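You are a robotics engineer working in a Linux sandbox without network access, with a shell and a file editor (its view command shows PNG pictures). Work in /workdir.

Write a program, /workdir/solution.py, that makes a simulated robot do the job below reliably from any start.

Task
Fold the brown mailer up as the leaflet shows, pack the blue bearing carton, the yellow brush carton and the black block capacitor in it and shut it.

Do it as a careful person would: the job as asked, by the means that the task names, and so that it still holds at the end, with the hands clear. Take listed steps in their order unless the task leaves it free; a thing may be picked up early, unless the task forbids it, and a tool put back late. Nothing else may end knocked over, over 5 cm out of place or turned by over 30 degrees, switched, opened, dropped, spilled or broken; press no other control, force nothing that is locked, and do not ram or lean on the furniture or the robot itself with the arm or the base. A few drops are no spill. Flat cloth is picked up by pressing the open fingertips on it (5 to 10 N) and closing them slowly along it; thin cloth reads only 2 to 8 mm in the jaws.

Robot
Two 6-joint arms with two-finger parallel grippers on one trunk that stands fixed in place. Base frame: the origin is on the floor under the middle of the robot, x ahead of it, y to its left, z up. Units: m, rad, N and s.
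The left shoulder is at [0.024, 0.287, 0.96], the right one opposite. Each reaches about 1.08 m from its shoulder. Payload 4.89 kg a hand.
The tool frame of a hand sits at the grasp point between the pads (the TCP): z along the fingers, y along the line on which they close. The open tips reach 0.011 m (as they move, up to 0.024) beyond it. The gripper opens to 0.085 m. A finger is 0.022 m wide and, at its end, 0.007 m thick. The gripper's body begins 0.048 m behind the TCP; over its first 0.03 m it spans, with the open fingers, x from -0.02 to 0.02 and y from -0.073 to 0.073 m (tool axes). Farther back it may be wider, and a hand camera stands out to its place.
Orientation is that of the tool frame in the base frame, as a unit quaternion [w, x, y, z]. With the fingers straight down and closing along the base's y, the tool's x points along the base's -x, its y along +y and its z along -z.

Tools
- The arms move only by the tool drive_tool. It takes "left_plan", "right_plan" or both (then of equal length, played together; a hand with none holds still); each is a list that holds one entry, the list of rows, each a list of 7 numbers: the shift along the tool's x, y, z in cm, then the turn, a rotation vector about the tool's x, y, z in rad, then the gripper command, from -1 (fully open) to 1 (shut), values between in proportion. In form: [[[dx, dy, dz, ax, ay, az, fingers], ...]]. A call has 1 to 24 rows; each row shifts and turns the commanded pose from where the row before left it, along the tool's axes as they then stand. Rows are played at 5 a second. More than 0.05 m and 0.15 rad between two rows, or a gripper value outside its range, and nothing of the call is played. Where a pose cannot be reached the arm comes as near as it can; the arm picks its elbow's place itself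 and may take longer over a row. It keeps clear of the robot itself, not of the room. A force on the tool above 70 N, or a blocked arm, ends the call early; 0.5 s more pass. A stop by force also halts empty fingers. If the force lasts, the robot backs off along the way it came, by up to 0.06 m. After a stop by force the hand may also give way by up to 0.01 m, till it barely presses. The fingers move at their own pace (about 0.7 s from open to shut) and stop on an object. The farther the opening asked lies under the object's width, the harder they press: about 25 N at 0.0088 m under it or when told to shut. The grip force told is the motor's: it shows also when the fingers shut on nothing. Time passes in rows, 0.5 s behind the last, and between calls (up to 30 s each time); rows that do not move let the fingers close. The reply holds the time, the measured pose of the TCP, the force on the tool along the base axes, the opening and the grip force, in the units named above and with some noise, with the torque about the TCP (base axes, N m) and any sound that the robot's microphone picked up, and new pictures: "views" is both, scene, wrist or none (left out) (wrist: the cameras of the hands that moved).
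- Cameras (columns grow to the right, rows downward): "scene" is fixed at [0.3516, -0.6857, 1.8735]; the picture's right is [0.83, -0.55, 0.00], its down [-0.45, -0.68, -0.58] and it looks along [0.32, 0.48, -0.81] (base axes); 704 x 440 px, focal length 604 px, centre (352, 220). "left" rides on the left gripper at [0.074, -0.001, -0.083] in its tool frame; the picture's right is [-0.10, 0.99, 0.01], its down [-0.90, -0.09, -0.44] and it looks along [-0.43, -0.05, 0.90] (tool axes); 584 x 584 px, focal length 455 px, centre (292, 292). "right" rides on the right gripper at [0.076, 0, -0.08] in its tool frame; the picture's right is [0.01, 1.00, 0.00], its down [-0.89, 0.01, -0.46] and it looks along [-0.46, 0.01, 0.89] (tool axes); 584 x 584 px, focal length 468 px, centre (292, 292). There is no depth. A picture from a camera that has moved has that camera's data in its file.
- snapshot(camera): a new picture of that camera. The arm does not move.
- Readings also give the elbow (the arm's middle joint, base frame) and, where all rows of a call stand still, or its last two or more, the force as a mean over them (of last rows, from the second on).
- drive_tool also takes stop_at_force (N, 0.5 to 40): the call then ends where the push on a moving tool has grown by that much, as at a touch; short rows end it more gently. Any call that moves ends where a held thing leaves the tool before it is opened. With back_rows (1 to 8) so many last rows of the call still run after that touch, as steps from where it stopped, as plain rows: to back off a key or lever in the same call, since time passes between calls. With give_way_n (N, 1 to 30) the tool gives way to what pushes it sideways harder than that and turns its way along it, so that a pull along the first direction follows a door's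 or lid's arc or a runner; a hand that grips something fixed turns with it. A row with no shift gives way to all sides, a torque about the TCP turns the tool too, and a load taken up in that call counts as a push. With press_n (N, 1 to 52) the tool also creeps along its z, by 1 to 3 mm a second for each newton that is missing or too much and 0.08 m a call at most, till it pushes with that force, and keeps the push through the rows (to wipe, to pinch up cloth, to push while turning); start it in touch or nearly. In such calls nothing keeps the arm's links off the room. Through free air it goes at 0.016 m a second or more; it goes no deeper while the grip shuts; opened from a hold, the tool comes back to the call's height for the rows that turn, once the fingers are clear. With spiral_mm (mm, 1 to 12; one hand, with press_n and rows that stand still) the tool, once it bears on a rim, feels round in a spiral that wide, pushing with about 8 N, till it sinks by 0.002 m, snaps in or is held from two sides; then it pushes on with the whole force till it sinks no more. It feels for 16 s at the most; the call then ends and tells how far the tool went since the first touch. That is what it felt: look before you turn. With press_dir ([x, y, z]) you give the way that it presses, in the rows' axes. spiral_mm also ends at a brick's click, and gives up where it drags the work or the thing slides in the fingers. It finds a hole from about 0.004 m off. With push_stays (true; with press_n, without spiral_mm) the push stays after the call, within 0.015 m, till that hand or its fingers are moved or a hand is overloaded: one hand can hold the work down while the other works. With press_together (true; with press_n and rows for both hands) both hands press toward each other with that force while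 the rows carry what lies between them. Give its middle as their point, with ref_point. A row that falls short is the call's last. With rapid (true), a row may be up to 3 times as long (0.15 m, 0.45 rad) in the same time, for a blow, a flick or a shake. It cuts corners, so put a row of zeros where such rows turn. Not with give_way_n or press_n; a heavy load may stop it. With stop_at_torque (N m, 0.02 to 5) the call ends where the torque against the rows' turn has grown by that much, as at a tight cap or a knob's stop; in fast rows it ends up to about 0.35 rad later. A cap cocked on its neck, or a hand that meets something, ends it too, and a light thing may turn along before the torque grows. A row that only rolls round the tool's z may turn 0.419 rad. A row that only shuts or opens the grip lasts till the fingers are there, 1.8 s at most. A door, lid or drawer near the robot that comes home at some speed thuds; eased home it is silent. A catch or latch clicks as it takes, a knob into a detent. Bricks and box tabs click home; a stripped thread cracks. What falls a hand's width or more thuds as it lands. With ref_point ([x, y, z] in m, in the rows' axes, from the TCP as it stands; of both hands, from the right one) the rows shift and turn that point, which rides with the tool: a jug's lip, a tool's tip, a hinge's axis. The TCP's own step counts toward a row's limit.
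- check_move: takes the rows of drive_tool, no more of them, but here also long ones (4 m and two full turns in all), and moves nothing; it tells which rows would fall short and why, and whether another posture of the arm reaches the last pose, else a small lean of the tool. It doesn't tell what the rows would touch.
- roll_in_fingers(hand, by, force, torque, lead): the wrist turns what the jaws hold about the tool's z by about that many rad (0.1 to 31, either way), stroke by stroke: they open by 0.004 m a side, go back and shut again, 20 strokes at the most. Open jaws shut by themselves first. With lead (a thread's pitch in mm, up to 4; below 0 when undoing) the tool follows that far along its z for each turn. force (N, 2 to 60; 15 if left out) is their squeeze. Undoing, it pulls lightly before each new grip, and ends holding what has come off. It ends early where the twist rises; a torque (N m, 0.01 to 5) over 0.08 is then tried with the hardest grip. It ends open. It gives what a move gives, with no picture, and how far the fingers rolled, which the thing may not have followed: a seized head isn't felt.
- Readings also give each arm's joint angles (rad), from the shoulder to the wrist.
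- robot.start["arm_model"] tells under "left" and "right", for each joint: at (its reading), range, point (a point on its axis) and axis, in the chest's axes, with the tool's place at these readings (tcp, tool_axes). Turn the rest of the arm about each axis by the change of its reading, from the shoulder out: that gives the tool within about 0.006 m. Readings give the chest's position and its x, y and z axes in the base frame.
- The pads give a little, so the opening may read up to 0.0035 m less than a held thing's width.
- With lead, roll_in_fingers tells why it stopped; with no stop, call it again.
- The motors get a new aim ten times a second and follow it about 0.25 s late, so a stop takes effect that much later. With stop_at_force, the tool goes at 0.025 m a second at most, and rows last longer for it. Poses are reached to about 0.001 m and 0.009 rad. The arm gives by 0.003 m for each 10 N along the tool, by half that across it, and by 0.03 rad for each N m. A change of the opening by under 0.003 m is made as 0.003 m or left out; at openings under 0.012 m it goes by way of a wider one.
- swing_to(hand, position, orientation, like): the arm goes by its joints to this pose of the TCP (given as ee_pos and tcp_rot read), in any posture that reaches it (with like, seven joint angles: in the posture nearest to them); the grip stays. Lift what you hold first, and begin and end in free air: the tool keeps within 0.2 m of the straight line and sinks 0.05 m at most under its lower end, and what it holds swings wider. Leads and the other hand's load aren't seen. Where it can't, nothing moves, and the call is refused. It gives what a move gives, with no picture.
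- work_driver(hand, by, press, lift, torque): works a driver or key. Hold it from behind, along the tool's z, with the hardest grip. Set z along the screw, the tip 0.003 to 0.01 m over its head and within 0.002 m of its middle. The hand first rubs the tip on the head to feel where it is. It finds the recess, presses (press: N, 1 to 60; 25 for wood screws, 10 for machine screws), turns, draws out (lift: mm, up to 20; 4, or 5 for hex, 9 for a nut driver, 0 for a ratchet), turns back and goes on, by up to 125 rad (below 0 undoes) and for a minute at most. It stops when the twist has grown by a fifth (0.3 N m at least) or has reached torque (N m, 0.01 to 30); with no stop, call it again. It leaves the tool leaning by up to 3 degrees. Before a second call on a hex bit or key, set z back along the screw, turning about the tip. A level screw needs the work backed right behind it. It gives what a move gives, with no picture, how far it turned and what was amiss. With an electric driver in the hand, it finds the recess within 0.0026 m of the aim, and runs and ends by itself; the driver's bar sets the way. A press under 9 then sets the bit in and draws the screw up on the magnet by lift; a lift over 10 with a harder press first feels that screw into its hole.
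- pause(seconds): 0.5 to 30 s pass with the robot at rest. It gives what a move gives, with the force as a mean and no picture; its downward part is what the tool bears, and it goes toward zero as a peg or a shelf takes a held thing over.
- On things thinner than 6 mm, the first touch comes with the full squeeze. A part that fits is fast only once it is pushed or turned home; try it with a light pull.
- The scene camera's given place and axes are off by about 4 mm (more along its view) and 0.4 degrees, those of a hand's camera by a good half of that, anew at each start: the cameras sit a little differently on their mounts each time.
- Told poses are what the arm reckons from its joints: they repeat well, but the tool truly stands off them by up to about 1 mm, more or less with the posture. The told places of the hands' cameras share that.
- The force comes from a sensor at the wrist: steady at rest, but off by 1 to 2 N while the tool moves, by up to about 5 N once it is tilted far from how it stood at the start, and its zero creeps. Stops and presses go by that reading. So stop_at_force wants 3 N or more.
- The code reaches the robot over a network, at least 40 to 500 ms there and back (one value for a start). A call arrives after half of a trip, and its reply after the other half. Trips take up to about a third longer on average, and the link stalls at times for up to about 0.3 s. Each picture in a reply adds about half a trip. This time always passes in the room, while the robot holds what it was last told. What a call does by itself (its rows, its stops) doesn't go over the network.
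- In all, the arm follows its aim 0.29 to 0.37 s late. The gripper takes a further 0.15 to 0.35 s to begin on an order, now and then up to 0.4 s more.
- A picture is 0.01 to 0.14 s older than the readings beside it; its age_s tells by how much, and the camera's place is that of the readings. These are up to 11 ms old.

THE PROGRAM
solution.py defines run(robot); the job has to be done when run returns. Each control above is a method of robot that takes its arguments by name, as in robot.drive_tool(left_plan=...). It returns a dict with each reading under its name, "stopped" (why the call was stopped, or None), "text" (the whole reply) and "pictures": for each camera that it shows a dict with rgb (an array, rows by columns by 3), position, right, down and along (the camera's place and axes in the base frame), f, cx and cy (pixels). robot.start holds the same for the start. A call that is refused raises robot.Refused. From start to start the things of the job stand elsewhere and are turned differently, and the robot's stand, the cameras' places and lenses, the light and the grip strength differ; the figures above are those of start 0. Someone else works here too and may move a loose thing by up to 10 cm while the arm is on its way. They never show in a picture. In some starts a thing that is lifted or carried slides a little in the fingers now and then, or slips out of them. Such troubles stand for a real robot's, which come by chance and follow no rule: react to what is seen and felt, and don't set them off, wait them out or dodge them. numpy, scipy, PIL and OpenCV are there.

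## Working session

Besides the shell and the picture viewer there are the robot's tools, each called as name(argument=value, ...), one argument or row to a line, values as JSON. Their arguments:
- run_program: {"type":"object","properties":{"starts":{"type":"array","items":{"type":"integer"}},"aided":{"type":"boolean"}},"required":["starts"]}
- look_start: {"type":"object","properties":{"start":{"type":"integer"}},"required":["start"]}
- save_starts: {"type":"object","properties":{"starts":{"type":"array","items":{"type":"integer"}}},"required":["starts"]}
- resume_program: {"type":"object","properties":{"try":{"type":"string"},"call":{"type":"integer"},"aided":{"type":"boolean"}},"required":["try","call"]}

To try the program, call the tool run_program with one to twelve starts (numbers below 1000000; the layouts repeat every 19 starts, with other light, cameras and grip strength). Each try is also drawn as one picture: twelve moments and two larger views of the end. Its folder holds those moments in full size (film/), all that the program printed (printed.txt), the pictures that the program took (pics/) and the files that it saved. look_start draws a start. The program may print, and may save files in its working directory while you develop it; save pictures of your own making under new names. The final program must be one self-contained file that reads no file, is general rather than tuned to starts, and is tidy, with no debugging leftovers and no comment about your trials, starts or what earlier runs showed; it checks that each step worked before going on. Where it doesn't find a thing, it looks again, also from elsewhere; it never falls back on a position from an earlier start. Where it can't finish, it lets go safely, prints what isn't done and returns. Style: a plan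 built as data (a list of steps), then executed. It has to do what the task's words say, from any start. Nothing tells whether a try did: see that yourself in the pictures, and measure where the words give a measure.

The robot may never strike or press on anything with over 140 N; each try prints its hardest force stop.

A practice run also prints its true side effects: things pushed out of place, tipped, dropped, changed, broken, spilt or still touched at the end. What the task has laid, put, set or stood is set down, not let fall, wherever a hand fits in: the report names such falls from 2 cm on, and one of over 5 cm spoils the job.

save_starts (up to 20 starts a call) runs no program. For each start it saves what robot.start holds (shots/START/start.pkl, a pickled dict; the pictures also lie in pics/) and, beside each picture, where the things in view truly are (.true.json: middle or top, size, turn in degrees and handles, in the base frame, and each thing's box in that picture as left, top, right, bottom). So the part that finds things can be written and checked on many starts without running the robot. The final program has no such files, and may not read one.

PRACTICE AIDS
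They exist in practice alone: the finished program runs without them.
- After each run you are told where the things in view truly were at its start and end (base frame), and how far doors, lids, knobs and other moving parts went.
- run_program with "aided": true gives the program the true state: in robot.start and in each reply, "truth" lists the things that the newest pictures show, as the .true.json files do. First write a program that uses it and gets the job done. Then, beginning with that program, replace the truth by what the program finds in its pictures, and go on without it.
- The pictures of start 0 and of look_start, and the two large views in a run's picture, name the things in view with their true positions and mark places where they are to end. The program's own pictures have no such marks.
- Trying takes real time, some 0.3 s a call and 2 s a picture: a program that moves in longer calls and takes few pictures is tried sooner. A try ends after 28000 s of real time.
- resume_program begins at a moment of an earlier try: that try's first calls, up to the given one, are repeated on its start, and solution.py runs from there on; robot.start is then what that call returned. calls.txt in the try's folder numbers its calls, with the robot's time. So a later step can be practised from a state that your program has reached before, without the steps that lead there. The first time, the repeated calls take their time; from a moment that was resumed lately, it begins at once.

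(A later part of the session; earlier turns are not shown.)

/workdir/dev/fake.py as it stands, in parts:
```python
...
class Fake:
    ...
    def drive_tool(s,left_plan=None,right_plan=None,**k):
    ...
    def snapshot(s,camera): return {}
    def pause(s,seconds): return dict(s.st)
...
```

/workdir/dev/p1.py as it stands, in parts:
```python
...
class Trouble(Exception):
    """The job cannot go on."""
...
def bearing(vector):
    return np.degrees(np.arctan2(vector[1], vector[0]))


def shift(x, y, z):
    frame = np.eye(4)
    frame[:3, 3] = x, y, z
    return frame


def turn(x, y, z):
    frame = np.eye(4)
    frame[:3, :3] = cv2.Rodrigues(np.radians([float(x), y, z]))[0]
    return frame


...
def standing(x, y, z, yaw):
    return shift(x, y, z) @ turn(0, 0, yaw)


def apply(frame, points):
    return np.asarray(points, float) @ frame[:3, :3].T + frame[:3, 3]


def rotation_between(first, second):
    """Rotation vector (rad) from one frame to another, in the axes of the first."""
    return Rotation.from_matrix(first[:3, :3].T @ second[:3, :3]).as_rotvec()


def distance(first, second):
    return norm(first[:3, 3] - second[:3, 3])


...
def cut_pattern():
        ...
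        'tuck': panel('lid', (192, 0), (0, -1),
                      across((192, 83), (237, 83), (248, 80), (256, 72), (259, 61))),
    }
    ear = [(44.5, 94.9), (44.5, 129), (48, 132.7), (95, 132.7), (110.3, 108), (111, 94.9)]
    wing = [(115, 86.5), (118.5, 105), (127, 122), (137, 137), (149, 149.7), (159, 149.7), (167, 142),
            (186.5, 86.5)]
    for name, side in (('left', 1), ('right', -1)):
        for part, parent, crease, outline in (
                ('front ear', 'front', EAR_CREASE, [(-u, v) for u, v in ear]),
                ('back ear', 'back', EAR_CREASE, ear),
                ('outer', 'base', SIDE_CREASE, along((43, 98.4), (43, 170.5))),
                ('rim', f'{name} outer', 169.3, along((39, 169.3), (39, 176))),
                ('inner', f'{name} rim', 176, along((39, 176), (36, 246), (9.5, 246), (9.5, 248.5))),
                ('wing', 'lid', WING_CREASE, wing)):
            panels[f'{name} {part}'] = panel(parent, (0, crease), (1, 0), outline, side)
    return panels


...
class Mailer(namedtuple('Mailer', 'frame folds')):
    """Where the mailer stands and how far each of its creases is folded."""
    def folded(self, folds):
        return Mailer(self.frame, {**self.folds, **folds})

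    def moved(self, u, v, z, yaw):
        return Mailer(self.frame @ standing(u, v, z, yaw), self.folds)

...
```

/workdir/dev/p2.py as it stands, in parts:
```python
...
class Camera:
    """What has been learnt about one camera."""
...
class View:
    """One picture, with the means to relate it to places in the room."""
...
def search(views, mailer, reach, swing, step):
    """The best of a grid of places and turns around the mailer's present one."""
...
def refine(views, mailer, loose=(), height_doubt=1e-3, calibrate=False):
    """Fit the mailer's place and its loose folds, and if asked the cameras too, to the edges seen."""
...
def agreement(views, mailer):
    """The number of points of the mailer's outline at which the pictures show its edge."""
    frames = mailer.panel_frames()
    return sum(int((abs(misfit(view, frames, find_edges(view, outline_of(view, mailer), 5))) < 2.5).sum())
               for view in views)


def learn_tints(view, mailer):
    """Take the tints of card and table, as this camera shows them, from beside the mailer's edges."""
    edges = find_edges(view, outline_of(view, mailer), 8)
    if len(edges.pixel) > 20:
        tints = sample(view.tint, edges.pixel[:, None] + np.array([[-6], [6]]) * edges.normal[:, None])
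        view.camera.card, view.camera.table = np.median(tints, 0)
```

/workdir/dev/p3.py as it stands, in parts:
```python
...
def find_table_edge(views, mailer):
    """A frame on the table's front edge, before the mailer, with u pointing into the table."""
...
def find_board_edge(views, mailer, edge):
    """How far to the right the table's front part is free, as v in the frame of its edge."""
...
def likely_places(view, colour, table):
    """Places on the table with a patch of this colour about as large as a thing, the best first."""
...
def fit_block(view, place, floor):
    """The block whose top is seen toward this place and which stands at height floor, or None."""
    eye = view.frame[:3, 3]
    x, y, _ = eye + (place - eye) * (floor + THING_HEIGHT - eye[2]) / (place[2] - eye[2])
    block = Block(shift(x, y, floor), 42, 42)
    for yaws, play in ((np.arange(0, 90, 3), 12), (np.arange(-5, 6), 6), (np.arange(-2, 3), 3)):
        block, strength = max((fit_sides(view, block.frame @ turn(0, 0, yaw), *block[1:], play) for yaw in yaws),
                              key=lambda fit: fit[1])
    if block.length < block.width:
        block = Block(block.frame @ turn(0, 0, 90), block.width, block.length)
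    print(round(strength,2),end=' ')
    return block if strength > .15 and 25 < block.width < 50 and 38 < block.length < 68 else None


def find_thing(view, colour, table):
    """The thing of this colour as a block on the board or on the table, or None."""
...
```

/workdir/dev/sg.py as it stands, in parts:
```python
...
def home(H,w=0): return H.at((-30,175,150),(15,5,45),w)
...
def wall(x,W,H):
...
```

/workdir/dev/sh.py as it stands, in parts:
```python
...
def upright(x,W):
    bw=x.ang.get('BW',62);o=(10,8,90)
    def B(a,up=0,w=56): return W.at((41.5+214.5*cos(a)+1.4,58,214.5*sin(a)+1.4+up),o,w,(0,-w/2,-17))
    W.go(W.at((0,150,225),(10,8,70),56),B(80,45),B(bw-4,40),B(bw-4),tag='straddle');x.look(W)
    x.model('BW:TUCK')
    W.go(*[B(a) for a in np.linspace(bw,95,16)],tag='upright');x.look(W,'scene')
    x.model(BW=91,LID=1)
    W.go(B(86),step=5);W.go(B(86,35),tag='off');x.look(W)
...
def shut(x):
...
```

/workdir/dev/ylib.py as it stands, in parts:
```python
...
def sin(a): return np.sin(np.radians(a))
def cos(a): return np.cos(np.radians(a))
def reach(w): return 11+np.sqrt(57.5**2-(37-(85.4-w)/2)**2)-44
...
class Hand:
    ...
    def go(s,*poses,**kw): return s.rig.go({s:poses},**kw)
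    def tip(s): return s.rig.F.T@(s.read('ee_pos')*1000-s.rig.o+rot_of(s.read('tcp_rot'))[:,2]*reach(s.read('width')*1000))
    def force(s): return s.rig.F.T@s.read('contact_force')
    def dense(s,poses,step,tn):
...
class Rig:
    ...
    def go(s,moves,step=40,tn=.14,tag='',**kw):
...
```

View /tmp/a.png

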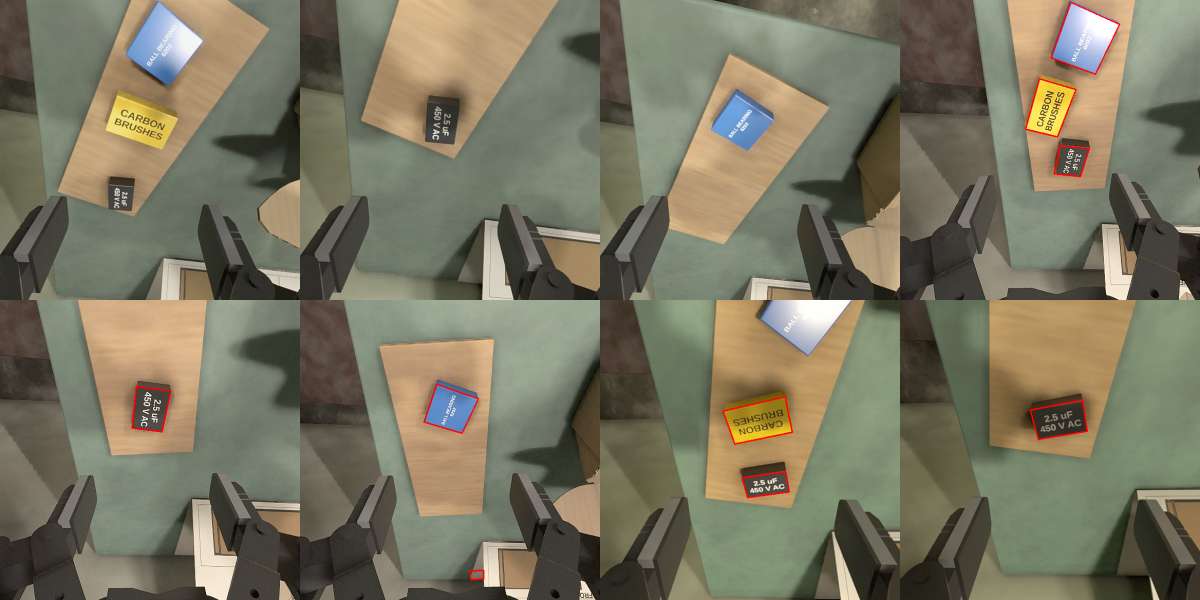

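```bash
cd /workdir && sed -i '/print(round(strength/d; s/strength > .15 and/strength > .35 and/' dev/p3.py && cat > dev/p4.py <<'E'


# ---------------------------------------------------------------- moving

OPEN = 85
FINGER_HALF_WIDTH = 10.4
TIP_THICKNESS = 4.3
FINGERS_DOWN = np.diag([-1., 1., -1., 1.])
ROWS_PER_CALL = 24

Pose = namedtuple('Pose', 'frame width')


class Slipped(Exception):
    """What a hand held has left its fingers."""


def finger_reach(width):
    """How far the fingertips stand beyond the grasp point at this opening."""
    return np.sqrt(57.5 ** 2 - (width / 2 - 5.7) ** 2) - 33


class Hand:
    def __init__(self, job, name):
        self.job, self.name = job, name
        self.side = 1 if name == 'left' else -1
        self.shoulder = 1000 * np.array(job.robot.start['arm_model'][name]['point'][0][:2])
        self.aim = Pose(self.frame, OPEN)
        self.holds = None

    def reading(self, key):
        return np.asarray(self.job.state[f'{self.name}_{key}'], float)

    @property
    def frame(self):
        frame = shift(*1000 * self.reading('ee_pos'))
        frame[:3, :3] = Rotation.from_quat(np.roll(self.reading('tcp_rot'), -1)).as_matrix()
        return frame

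    @property
    def width(self):
        return 1000 * float(self.reading('width'))

    @property
    def grips_something(self):
        return self.width > self.aim.width + 1.2

    @property
    def other(self):
        return self.job.right if self is self.job.left else self.job.left

    def attitude(self, forward, inward, spin):
        """Fingers down, leaning forward and inward; spin takes the camera round to the outer side."""
        return turn(-self.side * inward, -forward, 0) @ turn(0, 0, -self.side * spin) @ FINGERS_DOWN

    def at(self, place, lean, width=0, point=(0, 0, 0), frame=None):
        """The pose that brings a point, given from the middle of the fingertips, to (u, out, z)."""
        u, out, z = place
        x, y, along = point
        return Pose((self.job.mailer.frame if frame is None else frame) @ shift(u, self.side * out, z)
                    @ self.attitude(*lean) @ shift(-x, self.side * y, -along - finger_reach(width)), width)

    def above(self, height, spot, lean, width):
        """The pose that has the fingertips' lowest corner at this height over the table."""
        up = self.attitude(*lean)[2]
        corner = FINGER_HALF_WIDTH * abs(up[0]) + (width / 2 + TIP_THICKNESS) * abs(up[1])
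        return self.at((*spot, height + corner), lean, width)

    def by(self, u, out, z, width=None):
        """The present aim, shifted along the mailer's axes."""
        step = self.job.mailer.frame[:3, :3] @ (u, self.side * out, z)
        return Pose(shift(*step) @ self.aim.frame, self.aim.width if width is None else width)

    def outward(self, place):
        """The level direction from the shoulder to a place."""
        away = place[:2] - self.shoulder
        return away / norm(away)

    def finger_corners(self):
        """Boxes around the fingers and the palm, which hide part of the hand's own picture."""
        inner, tip = self.width / 2 - 2, finger_reach(self.width) + 2
        boxes = [[(x, side * y, z) for x in (-14, 14) for y, z in
                  ((inner, tip), (inner + 18, tip), (inner, -50), (inner + 45, -50), (inner + 45, -30))]
                 for side in (-1, 1)]
        palm = [(x, y, -45) for x in (-20, 22) for y in (-70, 70)]
        return [apply(self.frame, box) for box in (*boxes, palm)]

    def waypoints(self, poses, step, twist):
        """The way through these poses, in rows of at most step mm and twist rad."""
        way, last = [], self.aim
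        for pose in poses:
            rotation = rotation_between(last.frame, pose.frame)
            opening = pose.width - last.width
            count = 1 + int(max(distance(last.frame, pose.frame) / step, norm(rotation) / twist,
                                abs(opening) / max(step, 3)))
            for part in np.arange(1, count + 1) / count:
                frame = (shift(*part * (pose.frame - last.frame)[:3, 3]) @ last.frame
                         @ turn(*np.degrees(part * rotation)))
                way.append(Pose(frame, last.width + opening * (part if abs(opening) > 7 else 1)))
            last = pose
        return way

    def rows(self, way):
        """The rows of drive_tool for these waypoints; the last one becomes the aim."""
        rows = []
        for pose in way:
            step = (inv(self.aim.frame) @ pose.frame)[:3, 3] / 10
            rotation = rotation_between(self.aim.frame, pose.frame)
            rows.append([float(x) for x in (*step, *rotation, 1 - 2 * np.clip(pose.width / OPEN, 0, 1))])
            self.aim = pose
        return rows

    def move(self, *poses, **options):
        return self.job.move({self: poses}, **options)

    def jaws(self, width):
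        self.move(Pose(self.aim.frame, width), step=2 * OPEN)


class Job:
    """The robot, its latest readings and what is known about the work."""

    def __init__(self, robot):
        self.robot, self.state = robot, robot.start
        self.cameras = {name: Camera(name) for name in ('scene', 'left', 'right')}
        self.hands = self.left, self.right = Hand(self, 'left'), Hand(self, 'right')
        self.mailer = self.table = None
        self.clicks = 0

    def hand(self, name):
        return self.left if name == 'left' else self.right

    def view(self, hand=None):
        """A new picture from a hand's camera, or else from the scene camera."""
        name = hand.name if hand else 'scene'
        picture = self.robot.snapshot(camera=name)['pictures'][name]
        return View(self.cameras[name], picture, hand.finger_corners() if hand else ())

    def look(self, *hands):
        return [self.view(), *map(self.view, hands)]

    def wait(self, seconds):
        self.state = self.robot.pause(seconds=seconds)

    def move(self, paths, step=40, twist=.14, touch=None):
        """Lead the hands through their poses together. With touch (N), tell whether that force ended it."""
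        ways = {hand: hand.waypoints(poses, step, twist) for hand, poses in paths.items()}
        count = max(map(len, ways.values()))
        ways = {hand: way + way[-1:] * (count - len(way)) for hand, way in ways.items()}
        options = {'stop_at_force': touch} if touch else {}
        done = 0
        while done < count:
            plans = {f'{hand.name}_plan': [hand.rows(way[done:done + ROWS_PER_CALL])] for hand, way in ways.items()}
            self.state = self.robot.drive_tool(**plans, **options)
            text = self.state['text']
            self.clicks += text.count('click')
            hindrance = re.search(r'.*(out of reach|leant on|was blocked).*', text)
            if not self.state['stopped'] and not hindrance:
                done += ROWS_PER_CALL
                continue
            aims = {hand: hand.aim for hand in self.hands}
            for hand in self.hands if self.state['stopped'] else ways:
                hand.aim = Pose(hand.frame, hand.aim.width)
            if hindrance:
                raise Trouble(hindrance.group())
            if 'left the tool' not in text:
                if touch:
                    return True
                raise Trouble(f'a move was stopped: {self.state["stopped"]}')
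            # Card that shifts between the fingers stops a move too; then it goes on from that row.
            self.check_holds()
            done += int(re.search(r'in row (\d+)', text).group(1))
            self.move({hand: [ways[hand][done - 1] if hand in ways else aims[hand]] for hand in self.hands}, step=4)
        self.check_holds()
        return False

    def check_holds(self):
        for hand in self.hands:
            if hand.holds and not hand.grips_something:
                hand.holds = None
                raise Slipped()
E
cat > dev/p5.py <<'E'


# ---------------------------------------------------------------- moves that several steps share

WORK_AREA = shift(750, 0, 730)    # the middle of the space in which the blank is searched for
NEAREST = 612                     # closer than this, a hand on the front wall meets the trunk
LOOKOUT = (-15, 145, 195), (12, 8, 60), OPEN
HIGH_LOOKOUT = (-15, 115, 250), (6, 5, 70), OPEN
ROOM_FOR_FLAP = 275               # from the board to the mailer's middle, with the right flap spread out
ROOM_FOR_WING = 155               # the same once the right wall stands
WELL_SEEN = 60                    # points of the outline that must be found


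def station(job, back, left, yaw=0):
    """A place for the mailer, measured from the table's front edge and from the board."""
    frame = job.table @ standing(back, left, 0, yaw)
    frame[0, 3] = max(frame[0, 3], NEAREST)
    return frame


def carry(job, goal):
    """Slide the mailer over the table; both hands go with it."""
    motion = goal @ inv(job.mailer.frame)
    job.mailer = job.mailer._replace(frame=goal)
    job.move({hand: [Pose(motion @ hand.aim.frame, hand.aim.width)] for hand in job.hands}, step=10, twist=.05)


def locate(job, *hands, measure=()):
    """Update the mailer's place, and measure the named folds, from the scene camera and these hands'."""
    for elsewhere in ((0, 0, 0), (-15, -15, 35), (15, 35, 0)):
        if any(elsewhere):
            job.move({hand: [hand.by(*elsewhere)] for hand in hands})
        views = job.look(*hands)
        mailer = track(views, job.mailer, measure, held=any(hand.holds == 'mailer' for hand in job.hands))
        if agreement(views, mailer) >= WELL_SEEN:
            job.mailer = mailer
            return
    raise Trouble('the mailer cannot be seen')


def inspect(hand, *measure, lookout=LOOKOUT):
    """Draw a free hand back and look at the mailer from there."""
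    hand.move(hand.at(*lookout))
    locate(hand.job, hand, measure=measure)


def press_down(job, spots, depth):
    """Press fingertips on flat card, by aiming this much deeper than its face."""
    job.move({hand: [hand.above(40, *spot), hand.above(7, *spot)] for hand, spot in spots.items()}, step=30)
    pressed = {}
    for hand, spot in spots.items():
        frame, width = hand.above(CARD - depth, *spot)
        pressed[hand] = [Pose(shift(*-.12 * depth * hand.outward(frame[:3, 3]), 0) @ frame, width)]
    job.move(pressed, step=4)


def ease_off(hand, height):
    hand.move(hand.by(0, 0, height, hand.aim.width and min(OPEN, hand.aim.width + 6)), step=4)


def front_wall(job, fold, pitch=0):
    """A frame on the front crease with z up the wall, for the base pitched about its back crease."""
    return (job.mailer.frame @ shift(WALL_CREASE, 0, CORE) @ turn(0, pitch, 0)
            @ shift(-2 * WALL_CREASE, 0, 0) @ turn(0, fold - 90, 0))


def astride_front(hand, fold, height, width, out=66, lean=8):
    return hand.at((0, out, height), (0, lean, 90), width, frame=front_wall(hand.job, fold))


def swing(hand, stops, **options):
    """Take the gripped front wall through these pairs of its own fold and the base's pitch."""
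    job = hand.job
    grasp = inv(front_wall(job, *hand.swung)) @ hand.aim.frame
    hand.swung = stops[-1]
    job.mailer = job.mailer.folded({'front': stops[-1][0]})
    hand.move(*(Pose(front_wall(job, *stop) @ grasp, 0) for stop in stops), **options)


def close_on_front(hand, fold, **options):
    hand.move(Pose(hand.aim.frame @ shift(0, 0, finger_reach(hand.aim.width) - finger_reach(0)), 0), **options)
    hand.swung = fold, 0
    hand.job.mailer = hand.job.mailer.folded({'front': fold})
    hand.holds = 'mailer' if 1.5 < hand.width < 5 else None


def let_go_of_front(hand, *way):
    hand.holds = None
    hand.jaws(30)
    hand.move(*(hand.by(*step) for step in way or ((0, 6, 40), (-10, 30, 70))), step=15)


# ---------------------------------------------------------------- finding the work

def find_blank(job):
    if job.mailer:
        job.move({hand: [Pose(shift(40, 50 * hand.side, 30) @ hand.aim.frame, OPEN)] for hand in job.hands})
    views = job.look(*job.hands)
    roughly = search(views, Mailer(WORK_AREA, FLAT), 320, 48, 10)
    job.mailer = refine(views, roughly, height_doubt=30, calibrate=True)
    for view in views:
        learn_tints(view, job.mailer)
    return agreement(views, job.mailer) >= 3 * WELL_SEEN


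def feel_table(job):
    left, right = job.hands
    spot = (55, 0), (10, 0, 0), 0
    right.move(right.at((-60, 260, 250), (0, 0, 0), OPEN, frame=shift(*job.mailer.frame[:3, 3])), step=20)
    left.move(left.above(100, *spot), left.above(18, *spot))
    touched = left.move(left.above(-12, *spot), step=1, touch=4)
    error = left.frame[2, 3] - left.above(CARD, *spot).frame[2, 3]
    job.mailer = job.mailer.moved(0, 0, error, 0)
    left.move(left.by(0, 0, 60))
    return touched


def survey(job):
    """See the blank from four places, which also tells how the cameras truly sit; then map the table."""
    left, right = job.hands
    centre = shift(*job.mailer.frame[:3, 3])
    rounds = []
    for u, outs, z, lean in ((30, (130, 170), 180, (5, 0, 80)), (-55, (110, 200), 260, (0, 0, 0))):
        job.move({hand: [hand.at((u, out, z), lean, OPEN, frame=centre)] for hand, out in zip(job.hands, outs)})
        rounds.append(job.look(left, right))
    views = sum(rounds, [])
    job.mailer = refine(views, track(rounds[-1], job.mailer), calibrate=True)
    for view in rounds[-1]:
        learn_tints(view, job.mailer)
    edge = find_table_edge(rounds[-1][1:], job.mailer)
    board = None if edge is None else find_board_edge(rounds[-1][2:], job.mailer, edge)
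    if board is None or min(agreement([view], job.mailer) for both in rounds for view in both[1:]) < WELL_SEEN:
        return False
    job.table = edge @ shift(0, board, 0)
    return True


# ---------------------------------------------------------------- front and back walls

def slide_to_edge(job):
    """Slide the blank until its front wall sticks out over the table's edge; the left hand stays on it."""
    left, right = job.hands
    spots = {left: ((8, 15), (10, 0, 0), 70), right: ((8, 160), (10, 8, 45), 0)}
    job.move({hand: [hand.above(90, *spot)] for hand, spot in spots.items()}, step=25)
    locate(job, left, right)
    press_down(job, spots, 6)
    carry(job, station(job, 62, ROOM_FOR_FLAP))
    ease_off(right, 20)
    inspect(right)
    place = inv(job.table) @ job.mailer.frame
    return 25 < apply(place, (0, -66, 0))[0] < 80 and place[1, 3] > ROOM_FOR_FLAP - 20


def grip_front_wall(job):
    left, right = job.hands
    aside = astride_front(right, 25, 90, 80, out=150)
    right.move(Pose(shift(0, 0, 80) @ aside.frame, 80), astride_front(right, 25, 82, 80))
    right.move(astride_front(right, 25, 45, 80), step=8)
    close_on_front(right, 25, step=6)
    return bool(right.holds)


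def fold_back_wall(job):
    """With the lid held down, swing the base up and over, which sets the back wall's crease."""
    left, right = job.hands
    ease_off(left, 30)
    left.move(left.at((110, 130, 170), *LOOKOUT[1:]))
    carry(job, station(job, -15, ROOM_FOR_FLAP, -10))
    locate(job, left)
    press_down(job, {left: ((222, 45), (8, 20, 45), 0)}, 9)
    swing(right, [(max(0, 25 - pitch), pitch) for pitch in range(3, 124, 3)])
    job.wait(8)
    swing(right, [(0, pitch) for pitch in range(116, 67, -4)])
    ease_off(left, 20)
    left.move(left.at((200, 100, 130), (8, 15, 30)), left.at((120, 230, 170), (15, 0, 10)),
              left.at((-20, 230, 170), (15, 0, 10)))
    swing(right, [(68 - pitch, pitch) for pitch in range(64, -1, -4)] + [(80, 0)])
    job.mailer = job.mailer.folded({'back': 62})
    left.move(left.at(*LOOKOUT))
    carry(job, station(job, 75, ROOM_FOR_FLAP))
    inspect(left, 'back')
    return job.mailer.folds['back'] > 50


def fold_front_wall(job):
    swing(job.right, [(fold, 0) for fold in range(84, 117, 4)])
    job.wait(6)
    swing(job.right, [(fold, 0) for fold in range(110, 89, -5)])
    inspect(job.left)
    return job.right.grips_something


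def take_front_wall(job, side):
    """This hand grips the upright front wall, and the other one, if it held it, lets go."""
    hand = job.hand(side)
    hand.move(astride_front(hand, 90, 115, 30, out=82), astride_front(hand, 90, 85, 30, out=72))
    hand.move(astride_front(hand, 90, 45, 30), step=10)
    close_on_front(hand, 90)
    idle = hand.other if hand.holds else hand
    if idle is hand or idle.holds:
        let_go_of_front(idle)
    inspect(idle)
    return bool(hand.holds)


def shift_tray(job, side, nearest, farthest):
    """Slide the tray, held by this hand, as near to the robot's middle as these distances from the board allow."""
    middle = apply(inv(job.table), job.mailer.frame[:3, 3] * (1, 0, 1))[1]
    goal = station(job, 80, np.clip(middle, nearest, farthest))
    carry(job, goal)
    inspect(job.hand(side).other)
    return distance(job.mailer.frame, goal) < 12


# ---------------------------------------------------------------- ears and side walls

def fold_back_ear(job, side):
    hand, ear = job.hand(side), f'{side} back ear'
    slope = job.mailer.folds['back']

    def at(ahead, out, spin, up_wall, lift=0):
        u, z = up_wall * cos(slope) - ahead * sin(slope), up_wall * sin(slope) + ahead * cos(slope)
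        return hand.at((WALL_CREASE + u, EAR_CREASE + out, z + lift), (slope - 48, 10, spin), 0, (0, 0, -8))

    sweep = [(0, 62, 30, 31), (-9, 49, 30, 34), (-7, 44, 30, 33), (3, 40, 22, 30), (13, 32, 10, 28),
             (21, 21, 0, 21), (31, 14, 0, 15), (35, 7, 0, 11), (34, -2, 0, 9), (30, -8, 0, 9)]
    way = [at(*stop) for stop in sweep]
    hand.jaws(0)
    hand.move(at(20, 62, 30, 31, 55), way[0], step=25)
    hand.move(*way[1:3], step=4)
    hand.move(*way[3:], step=6)
    job.wait(2)
    hand.move(*way[-2:5:-1], at(33, 30, 0, 25), at(45, 34, 0, 25, 55), step=10)
    job.mailer = job.mailer.folded({ear: 75})
    inspect(hand, ear)
    return job.mailer.folds[ear] > 55


def fold_front_ear(job, side):
    hand, ear = job.hand(side), f'{side} front ear'

    def at(fold, lift=0):
        along = np.interp(fold, (0, 60, 110, 140), (34, 28, 25, 27))
        behind = CORE + FINGER_HALF_WIDTH * abs(cos(fold)) + 13 * abs(sin(fold))
        u, out = along * sin(fold) - behind * cos(fold), along * cos(fold) + behind * sin(fold)
        return hand.at((u - WALL_CREASE, EAR_CREASE + out, 42 + lift), (0, 10, 0), 0, (0, 0, -8))

    hand.jaws(0)
    hand.move(at(-12, 55), at(-12), step=20)
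    hand.move(*map(at, range(0, 141, 10)))
    job.wait(2)
    hand.move(*map(at, range(125, 60, -15)), at(60, 60))
    job.mailer = job.mailer.folded({ear: 75})
    inspect(hand, ear)
    return job.mailer.folds[ear] > 55


def lift_side_flap(job, side):
    """Tip the tray to get a finger under the side flap, and bend the flap up until it stays off the table."""
    hand, flap = job.hand(side), f'{side} outer'

    def at(u, out, z):
        return hand.at((u, out, z), (40, 0, 90), 0, (0, -TIP_THICKNESS, 0))

    def under(fold):
        return at(-22, SIDE_CREASE + 125 * cos(fold) + 11.8 * sin(fold), CORE + 125 * sin(fold) - 18 * cos(fold))

    hand.jaws(0)
    hand.move(hand.at((-50, 200, 110), (25, 0, 70)), at(-70, 222, 40))
    swing(hand.other, [(90, pitch) for pitch in range(5, 26, 5)], step=6)
    hand.move(at(-55, 222, 15), at(-22, 222, 15), step=8)
    swing(hand.other, [(90, pitch) for pitch in (20, 15, 10, 5, -.5)], step=6)
    hand.move(*map(under, range(15, 96, 5)))
    job.wait(3)
    hand.move(*map(under, range(85, 24, -10)))
    job.mailer = job.mailer.folded({flap: 42})
    hand.move(hand.by(-55, 0, 0), at(-80, 215, 110), hand.at((-60, 170, 170), (20, 0, 70)))
    inspect(hand, flap)
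    return job.mailer.folds[flap] > 33


def roll_side_wall(job, side):
    """Stand the flap up, roll its inner half over the ears and down, and pinch it until its tab clicks in."""
    hand = job.hand(side)
    clicks = job.clicks

    def inner_finger(out, z, width=62, lean=10):
        return hand.at((0, out, z), (0, lean, 0), width, (0, width / 2 + 3.5, -9.5))

    def rolling(angle, radius):
        return inner_finger(SIDE_CREASE + radius * cos(angle) + 10.9 * sin(angle),
                            CORE + HEIGHT + radius * sin(angle) - 10.9 * cos(angle))

    def astride(out, z, width):
        return hand.at((0, out, z), (0, 0, 0), width)

    hand.move(hand.at((-5, 235, 170), (5, 0, 10), 62), inner_finger(250, 125, lean=5), inner_finger(245, 85))
    hand.move(*(inner_finger(SIDE_CREASE + 147 * cos(fold) + 7, CORE + 147 * sin(fold) - 13)
                for fold in range(35, 91, 5)), step=15)
    hand.move(*map(rolling, range(100, 181, 10), np.linspace(63, 53, 9)))
    hand.move(inner_finger(45, 70), inner_finger(45, 55), inner_finger(50, 45, 54), step=5)
    hand.move(inner_finger(62, 40, 37, 8), astride(85, 20, 31), astride(85, 11, 31), step=4)
    hand.move(*(astride(100 - width / 2, 15.5 - width / 6, width) for width in np.repeat(range(27, 11, -3), 3)),
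              step=3)
    hand.move(astride(95, 13, 0))
    thickness = hand.width
    hand.jaws(20)
    hand.move(hand.by(0, 0, 80), step=10)
    hand.move(hand.at((0, 92, 90), (5, 0, 0)))
    hand.move(hand.at((0, 92, 67), (5, 0, 0)), step=3)
    hand.move(hand.by(0, 0, 50))
    job.mailer = job.mailer.folded({f'{side} {part}': 90
                                    for part in ('outer', 'rim', 'inner', 'front ear', 'back ear')})
    inspect(hand, f'{side} outer')
    return job.clicks > clicks and thickness < 11.5 and job.mailer.folds[f'{side} outer'] > 83


def set_tray_free(job, side):
    hand = job.hand(side)
    let_go_of_front(hand)
    inspect(hand, 'front')
    return job.mailer.folds['front'] > 80


# ---------------------------------------------------------------- packing

GRIP_HEIGHT = 6.5       # of the fingertips over a thing's underside
WRIST_REACH = 895       # from the shoulder; for things beyond it the hand leans outward
WRIST_TO_TIPS = 265
END_TILT = 22           # keeps the knuckles clear of the side wall at the tray's ends
OVERVIEWS = (((190, 50, 260), (5, 0, 85)), ((110, 30, 280), (0, 0, 10)), ((130, -110, 290), (0, 0, 60)),
             ((20, -200, 270), (0, 0, 20)))


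def grasp_frame(hand, block):
    """The level frame in which the jaws close across a block, and the lean that brings it within reach."""
    yaw = bearing(block.frame[:2, 0])
    outward = hand.outward(block.frame[:3, 3])
    yaw = (yaw + 35) % 90 - 35 if block.length - block.width < 5 else (yaw + 70) % 180 - 70
    beyond = norm(block.frame[:2, 3] - hand.shoulder) - WRIST_REACH
    lean = np.degrees(np.arcsin(np.clip(beyond / WRIST_TO_TIPS, 0, .7)))
    askew = bearing(outward) - yaw
    return standing(*block.frame[:3, 3], yaw), (lean * cos(askew), -hand.side * lean * sin(askew), 0)


def hover_over(hand, colour):
    """Find the thing and bring the hand over it; returns it as the hand's camera sees it from there."""
    job = hand.job
    for place, lean in OVERVIEWS:
        hand.move(hand.at(place, lean, OPEN, frame=job.table))
        block = find_thing(job.view(hand), colour, job.table) or find_thing(job.view(), colour, job.table)
        if block:
            break
    else:
        raise Trouble(f'the {colour} thing cannot be found')
    for _ in range(3):
        frame, lean = grasp_frame(hand, block)
        hand.move(hand.at((0, 0, 200), np.add(lean, (8, 0, 0)), OPEN, frame=frame),
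                  hand.at((0, 0, 95), lean, OPEN, frame=frame))
        block = find_thing(job.view(hand), colour, job.table)
        if not block or distance(block.frame, frame) < 15:
            return block
    return None


def pick(hand, block):
    """Grip the block low by its long sides; returns how far the hand leans forward on it, or None."""
    frame, lean = grasp_frame(hand, block)

    def at(height, width):
        return Pose(hand.at((0, 0, height), lean, block.width, frame=frame).frame, width)

    loose, tight = block.width + 14, block.width - 4.5
    hand.jaws(loose)
    hand.move(at(28, loose), step=20)
    if not hand.move(at(GRIP_HEIGHT, loose), step=3, touch=5):
        hand.move(at(GRIP_HEIGHT, tight), step=4)
        hand.job.wait(.5)
        if hand.grips_something:
            hand.holds = 'thing'
            hand.move(at(32, tight), step=8)
            return lean[0]
        hand.jaws(loose)
    hand.move(at(150, loose), step=20)
    return None


def place(hand, end, pitch):
    """Carry the thing in past the front of the wing and set it down at one end (1, -1) or in the middle (0)."""
    job = hand.job
    width, tight = hand.width, hand.aim.width
    toward = end or 1

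    def level(u, out, z, opening=tight):
        return hand.at((u, out, z), (pitch, 0, 0), opening)

    def inside(height, tilt, inset, opening=tight):
        """The thing's lower edge that faces the tray's middle is at this height over the floor."""
        edge = toward * (36 - inset if end else -width / 2)
        frame = job.mailer.frame @ shift(2, edge, CARD + height) @ turn(end * tilt * END_TILT, 0, 0)
        return Pose(hand.at((0, hand.side * toward * width / 2, GRIP_HEIGHT), (pitch, 0, 0), width,
                            frame=frame).frame, opening)

    hand.move(level(-15, 245, 45), level(-15, 180, 45), step=20)
    locate(job, hand.other)
    hand.other.move(hand.other.at((-60, 260, 200), (15, 0, 30), OPEN))
    hand.move(level(-15, 175, 92), level(-15, 0, 92), level(2, 0, 92), step=20)
    hand.move(inside(50, .6, 4), step=12)
    if not hand.move(inside(15, 1, 0), step=5, touch=5):
        hand.move(inside(-2, 1, 0), step=2, touch=4)
    hand.holds = None
    hand.jaws(width + 7)
    job.wait(.5)
    hand.move(inside(18, 1, 2, width + 7), inside(55, .6, 8, width + 7), level(-10, 0, 105, width + 7), step=10)


def lies_in_tray(hand, colour):
    job = hand.job
    hand.move(hand.at((25, 0, 130), (0, 0, 0), OPEN))
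    view = job.view(hand)
    spots = apply(inv(job.mailer.frame), likely_places(view, colour, job.table))
    return bool((abs(spots[:, :2]) < (WALL_CREASE, WING_CREASE)).all(1).any())


def pack(job, colour, end):
    left, right = job.hands
    block = hover_over(right, colour)
    pitch = block and pick(right, block)
    if pitch is None:
        return False
    place(right, end, pitch)
    packed = lies_in_tray(right, colour)
    right.move(right.at((-10, 60, 170), (0, 0, 0), OPEN), right.at((-10, 220, 220), (0, 0, 30), OPEN))
    left.move(left.at(*LOOKOUT))
    return packed


# ---------------------------------------------------------------- shutting

def stand_lid_up(job):
    """Draw the lid forward by its top edge; the back ears then hold it upright in the side walls."""
    hand = job.right
    slope = job.mailer.folds['back']

    def behind_edge(fold, lift=0):
        return hand.at((WALL_CREASE + CORE + 214.5 * cos(fold), 58, CORE + 214.5 * sin(fold) + lift),
                       (10, 8, 90), 56, (0, -28, -17))

    hand.move(hand.at((0, 150, 225), (10, 8, 70), 56), behind_edge(80, 45), behind_edge(slope - 4, 40),
              behind_edge(slope - 4))
    hand.move(*map(behind_edge, np.linspace(slope, 95, 16)))
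    hand.move(behind_edge(86), step=5)
    hand.move(behind_edge(86, 45))
    job.mailer = job.mailer.folded({'back': 90})
    inspect(hand, 'back', lookout=HIGH_LOOKOUT)
    return job.mailer.folds['back'] > 85


def fold_wing(job, side):
    hand, wing = job.hand(side), f'{side} wing'

    def at(fold, along, lift=0):
        behind = CORE + FINGER_HALF_WIDTH * abs(cos(fold)) + 11 * abs(sin(fold))
        u, out = behind * cos(fold) - along * sin(fold), behind * sin(fold) + along * cos(fold)
        lean = 25, np.interp(fold, (60, 130), (10, 22)), 0
        return hand.at((39.5 + u, WING_CREASE + out, 113 + lift), lean, 0, (0, 0, -6))

    hand.jaws(0)
    hand.move(hand.at((35, 160, 225), (15, 10, 45)), at(-12, 55, 50), at(-12, 52), step=25)
    hand.move(*(at(fold, np.interp(fold, (0, 60, 100, 160), (52, 42, 38, 42))) for fold in range(0, 161, 10)))
    job.wait(5)
    hand.move(*(at(fold, 38) for fold in range(150, 69, -15)), at(70, 42, 60), at(70, 42, 115))
    job.mailer = job.mailer.folded({wing: 90})
    inspect(hand, wing, lookout=HIGH_LOOKOUT)
    return job.mailer.folds[wing] > 80


def take_front_beside_wing(job):
    """The right hand takes over the front wall, upright and inside of its folded wing."""
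    left, right = job.hands
    if left.holds:
        let_go_of_front(left)
    inspect(left, lookout=HIGH_LOOKOUT)
    right.move(right.at((-70, 115, 230), (0, 0, 80), 30), right.at((-70, 55, 150), (0, 0, 90), 30),
               astride_front(right, 90, 115, 30, 55, 0), astride_front(right, 90, 85, 30, 55, 0))
    right.move(astride_front(right, 90, 45, 30, 55, 0), step=10)
    close_on_front(right, 90)
    if not right.holds:
        let_go_of_front(right, (0, 0, 40), (-40, 0, 60))
    locate(job, left)
    return bool(right.holds)


def hold_side_wall(job):
    """The right hand leaves the front wall, and the left one pins the tray down by its side wall."""
    left, right = job.hands
    if right.holds:
        let_go_of_front(right, (0, 0, 40), (-40, 0, 60), (-40, 60, 110))
        right.move(right.at((-60, 115, 240), (0, 0, 80), 30), right.at(*HIGH_LOOKOUT))
    left.move(left.at(*HIGH_LOOKOUT))
    locate(job, left, right)

    def on_rim(out, z):
        return left.at((0, out, z), (0, 25, 90), 54, (-FINGER_HALF_WIDTH, 0, 0))

    left.move(left.at((-10, 160, 240), (10, 10, 60), 54), left.at((0, 150, 150), (5, 20, 80), 54),
              on_rim(110, 110), on_rim(92, 84))
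    free = left.reading('contact_force')[2]
    left.move(on_rim(93, 63), step=3)
    return left.reading('contact_force')[2] - free > 8


def on_tuck(lid, slant, along, off=0):
    """(u, z) of a point on the tuck flap, for the lid's and the flap's angles from upright."""
    return (np.array([WALL_CREASE - LID_DEPTH * sin(lid), CORE + HEIGHT + LID_DEPTH * cos(lid)])
            + along * np.array([-sin(slant), cos(slant)]) + off * np.array([cos(slant), sin(slant)]))


def bend_tuck(job):
    """Grip the tuck flap and lean it forward, which starts its crease."""
    hand = job.right

    def gripping(lid, slant, along, width=0):
        u, z = on_tuck(lid, slant, along)
        return hand.at((u, 10, z), (slant, 0, 90), width)

    hand.move(hand.at((40, 10, 240), (0, 0, 90), 40))
    hand.move(hand.at((40, 10, 188), (0, 0, 90), 40))
    hand.jaws(0)
    hand.move(*(gripping(min(5, slant / 4), slant, 36) for slant in range(5, 61, 5)))
    job.wait(2)
    hand.move(*(gripping(2, slant, 36) for slant in (50, 40, 32)))
    hand.jaws(40)
    hand.move(gripping(2, 32, 85, 40), gripping(2, 25, 105, 40))
    job.mailer = job.mailer.folded({'lid': 2, 'tuck': 27})
    inspect(hand, 'tuck', lookout=HIGH_LOOKOUT)
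    return job.mailer.folds['tuck'] > 18


def crease_tuck(job):
    """Push the flap down by its edge, so that it stays bent but keeps the spring that holds the lid shut."""
    hand = job.right
    start = job.mailer.folds['back'] - 90 + job.mailer.folds['lid'] + job.mailer.folds['tuck']

    def on_edge(lid, slant, lift=0):
        u, z = on_tuck(lid, slant, TUCK_DEPTH, CORE) + (14, lift) if slant < 90 else on_tuck(lid, slant, 50, CORE)
        return hand.at((u, 10, z), (0, 0, 0), 0, (-FINGER_HALF_WIDTH, 0, 0))

    hand.jaws(0)
    hand.move(on_edge(2, start, 30), on_edge(2, start, 8))
    hand.move(*(on_edge(np.interp(slant, (start, start + 20), (2, 6)), slant) for slant in np.linspace(start, 125, 25)),
              *(on_edge(4, slant) for slant in range(115, 50, -10)), hand.at((10, 10, 200), (0, 0, 0)))
    job.mailer = job.mailer.folded({'lid': 3, 'tuck': 60})
    inspect(hand, 'tuck', lookout=HIGH_LOOKOUT)
    return job.mailer.folds['tuck'] > 48


def shut_lid(job):
    """Pinch flap and lid into a tent, turn it till the flap is behind the front wall, and press the lid home."""
    hand = job.right

    def between(front, rear):
        (u, z), gap = (front + rear) / 2, rear - front
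        return hand.at((u, 10, z), (bearing(gap), 0, 90), norm(gap))

    def on_lid(lid, back):
        return on_tuck(lid, lid, -back, CORE)

    def level(lid, slant, along, spare):
        front = on_tuck(lid, slant, along, CORE)
        return between(front, np.array([on_tuck(lid, 0, 0)[0] + spare, front[1]]))

    def tent(lid, tuck=125, back=34):
        return between(on_tuck(lid, lid + tuck, 40, CORE), on_lid(lid, back))

    def pushing(lid, lean, width):
        return between(on_lid(lid, 34) - width * np.array([cos(lean), sin(lean)]), on_lid(lid, 34))

    hand.move(hand.at((20, 10, 220), (0, 0, 90), 50), level(4, 50, 50, 14))
    hand.move(level(5, 70, 44, 10), level(5, 90, 42, 8), level(7, 110, 42, 5), step=5)
    hand.move(tent(12, 114, 24), tent(18, 122, 30), tent(25), step=4)
    hand.move(*map(tent, range(28, 47, 3)), step=4)
    hand.move(*map(tent, range(49, 59, 3)), step=4)
    hand.move(pushing(63, 22, 42), pushing(70, 12, 44), pushing(78, 4, 44), pushing(86, -3, 42),
              pushing(94, -5, 40), step=3)
    hand.move(pushing(104, -5, 40), step=3)
    job.wait(10)
    hand.move(hand.by(0, 0, 40, 46), step=2)
    job.mailer = job.mailer.folded({'lid': 90, 'tuck': 90, 'left wing': 90, 'right wing': 90})
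    inspect(hand, 'lid')
    return job.mailer.folds['lid'] > 85


def clear_hands(job):
    left, right = job.hands
    ease_off(left, 25)
    left.move(left.by(0, 20, 30), left.at(*LOOKOUT))
    job.wait(5)
    locate(job, left, right, measure=('lid',))
    return job.mailer.folds['lid'] > 85


# ---------------------------------------------------------------- the plan

# An action returns whether what it then saw and felt shows that it worked.
Step = namedtuple('Step', 'text action arguments tries')

PLAN = [
    Step('find the flat mailer', find_blank, (), 3),
    Step('feel the height of the table', feel_table, (), 3),
    Step('survey the table', survey, (), 3),
    Step('slide the front wall over the edge', slide_to_edge, (), 4),
    Step('grip the front wall', grip_front_wall, (), 1),
    Step('fold up the back wall', fold_back_wall, (), 1),
    Step('fold up the front wall', fold_front_wall, (), 1),
    Step('fold in the left back ear', fold_back_ear, ('left',), 3),
    Step('fold in the left front ear', fold_front_ear, ('left',), 3),
    Step('pass the mailer to the left hand', take_front_wall, ('left',), 3),
    Step('fold in the right back ear', fold_back_ear, ('right',), 3),
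    Step('fold in the right front ear', fold_front_ear, ('right',), 3),
    Step('lift the right side flap', lift_side_flap, ('right',), 3),
    Step('roll the right side wall in', roll_side_wall, ('right',), 1),
    Step('make room at the left', shift_tray, ('left', ROOM_FOR_WING, ROOM_FOR_WING), 2),
    Step('pass the mailer to the right hand', take_front_wall, ('right',), 3),
    Step('lift the left side flap', lift_side_flap, ('left',), 3),
    Step('roll the left side wall in', roll_side_wall, ('left',), 1),
    Step('make room beside the board', shift_tray, ('right', ROOM_FOR_FLAP, ROOM_FOR_FLAP), 2),
    Step('let the tray stand by itself', set_tray_free, ('right',), 1),
    Step('pack the yellow brush carton', pack, ('yellow', 1), 4),
    Step('pack the black block capacitor', pack, ('black', -1), 4),
    Step('pack the blue bearing carton', pack, ('blue', 0), 4),
    Step('take the tray in the left hand', take_front_wall, ('left',), 3),
    Step('bring the tray between the hands', shift_tray, ('left', ROOM_FOR_WING, ROOM_FOR_FLAP), 2),
    Step('stand the lid up', stand_lid_up, (), 3),
    Step('fold in the right wing', fold_wing, ('right',), 3),
    Step('take the tray in the right hand', take_front_beside_wing, (), 3),
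    Step('fold in the left wing', fold_wing, ('left',), 3),
    Step('hold the tray by its side wall', hold_side_wall, (), 1),
    Step('bend the tuck flap', bend_tuck, (), 2),
    Step('crease the tuck flap', crease_tuck, (), 3),
    Step('shut the lid', shut_lid, (), 1),
    Step('take the hands away', clear_hands, (), 1),
]


def perform(job, step):
    for _ in range(step.tries):
        try:
            if step.action(job, *step.arguments):
                return
        except Slipped:
            continue
    raise Trouble('its check failed')


def let_go(job):
    """Set down what is carried, open the hands and draw them back from the work."""
    for hand in job.hands:
        try:
            if hand.holds == 'thing':
                hand.move(hand.by(0, 0, -120), step=3, touch=5)
            hand.holds = None
            if hand.aim.width < OPEN:
                hand.jaws(min(OPEN, hand.width + 10))
                hand.move(Pose(hand.aim.frame @ shift(0, 0, -90), hand.aim.width), step=10)
        except (Trouble, Slipped, job.robot.Refused) as why:
            print(f'The {hand.name} hand could not draw back: {why}')


def run(robot):
    job = Job(robot)
    for number, step in enumerate(PLAN):
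        try:
            perform(job, step)
        except (Trouble, robot.Refused) as why:
            let_go(job)
            print(f'Stopped at "{step.text}": {why}.')
            print('Not done:', '; '.join(rest.text for rest in PLAN[number:]))
            return
    print('The mailer is folded, packed and shut.')
E
cat >> dev/p2.py <<'E'


def scan_fold(views, mailer, name):
    """The angle of one crease at which the pictures show most of the edges that it moves."""
    return mailer


def track(views, mailer, measure=(), held=False):
    """The mailer as these pictures show it, starting from what was known of it."""
    loose = sorted({name for name in ('back', 'lid', 'tuck') if mailer.folds['back']} | set(measure))
    near = refine(views, mailer, loose)
    far = refine(views, search(views, mailer, *((24, 10) if held else (120, 30)), 6), loose)
    mailer = far if agreement(views, far) > 1.25 * agreement(views, near) else near
    for name in measure:
        mailer = refine(views, scan_fold(views, mailer, name), loose)
    return mailer
E
```

```text
(no output)
```

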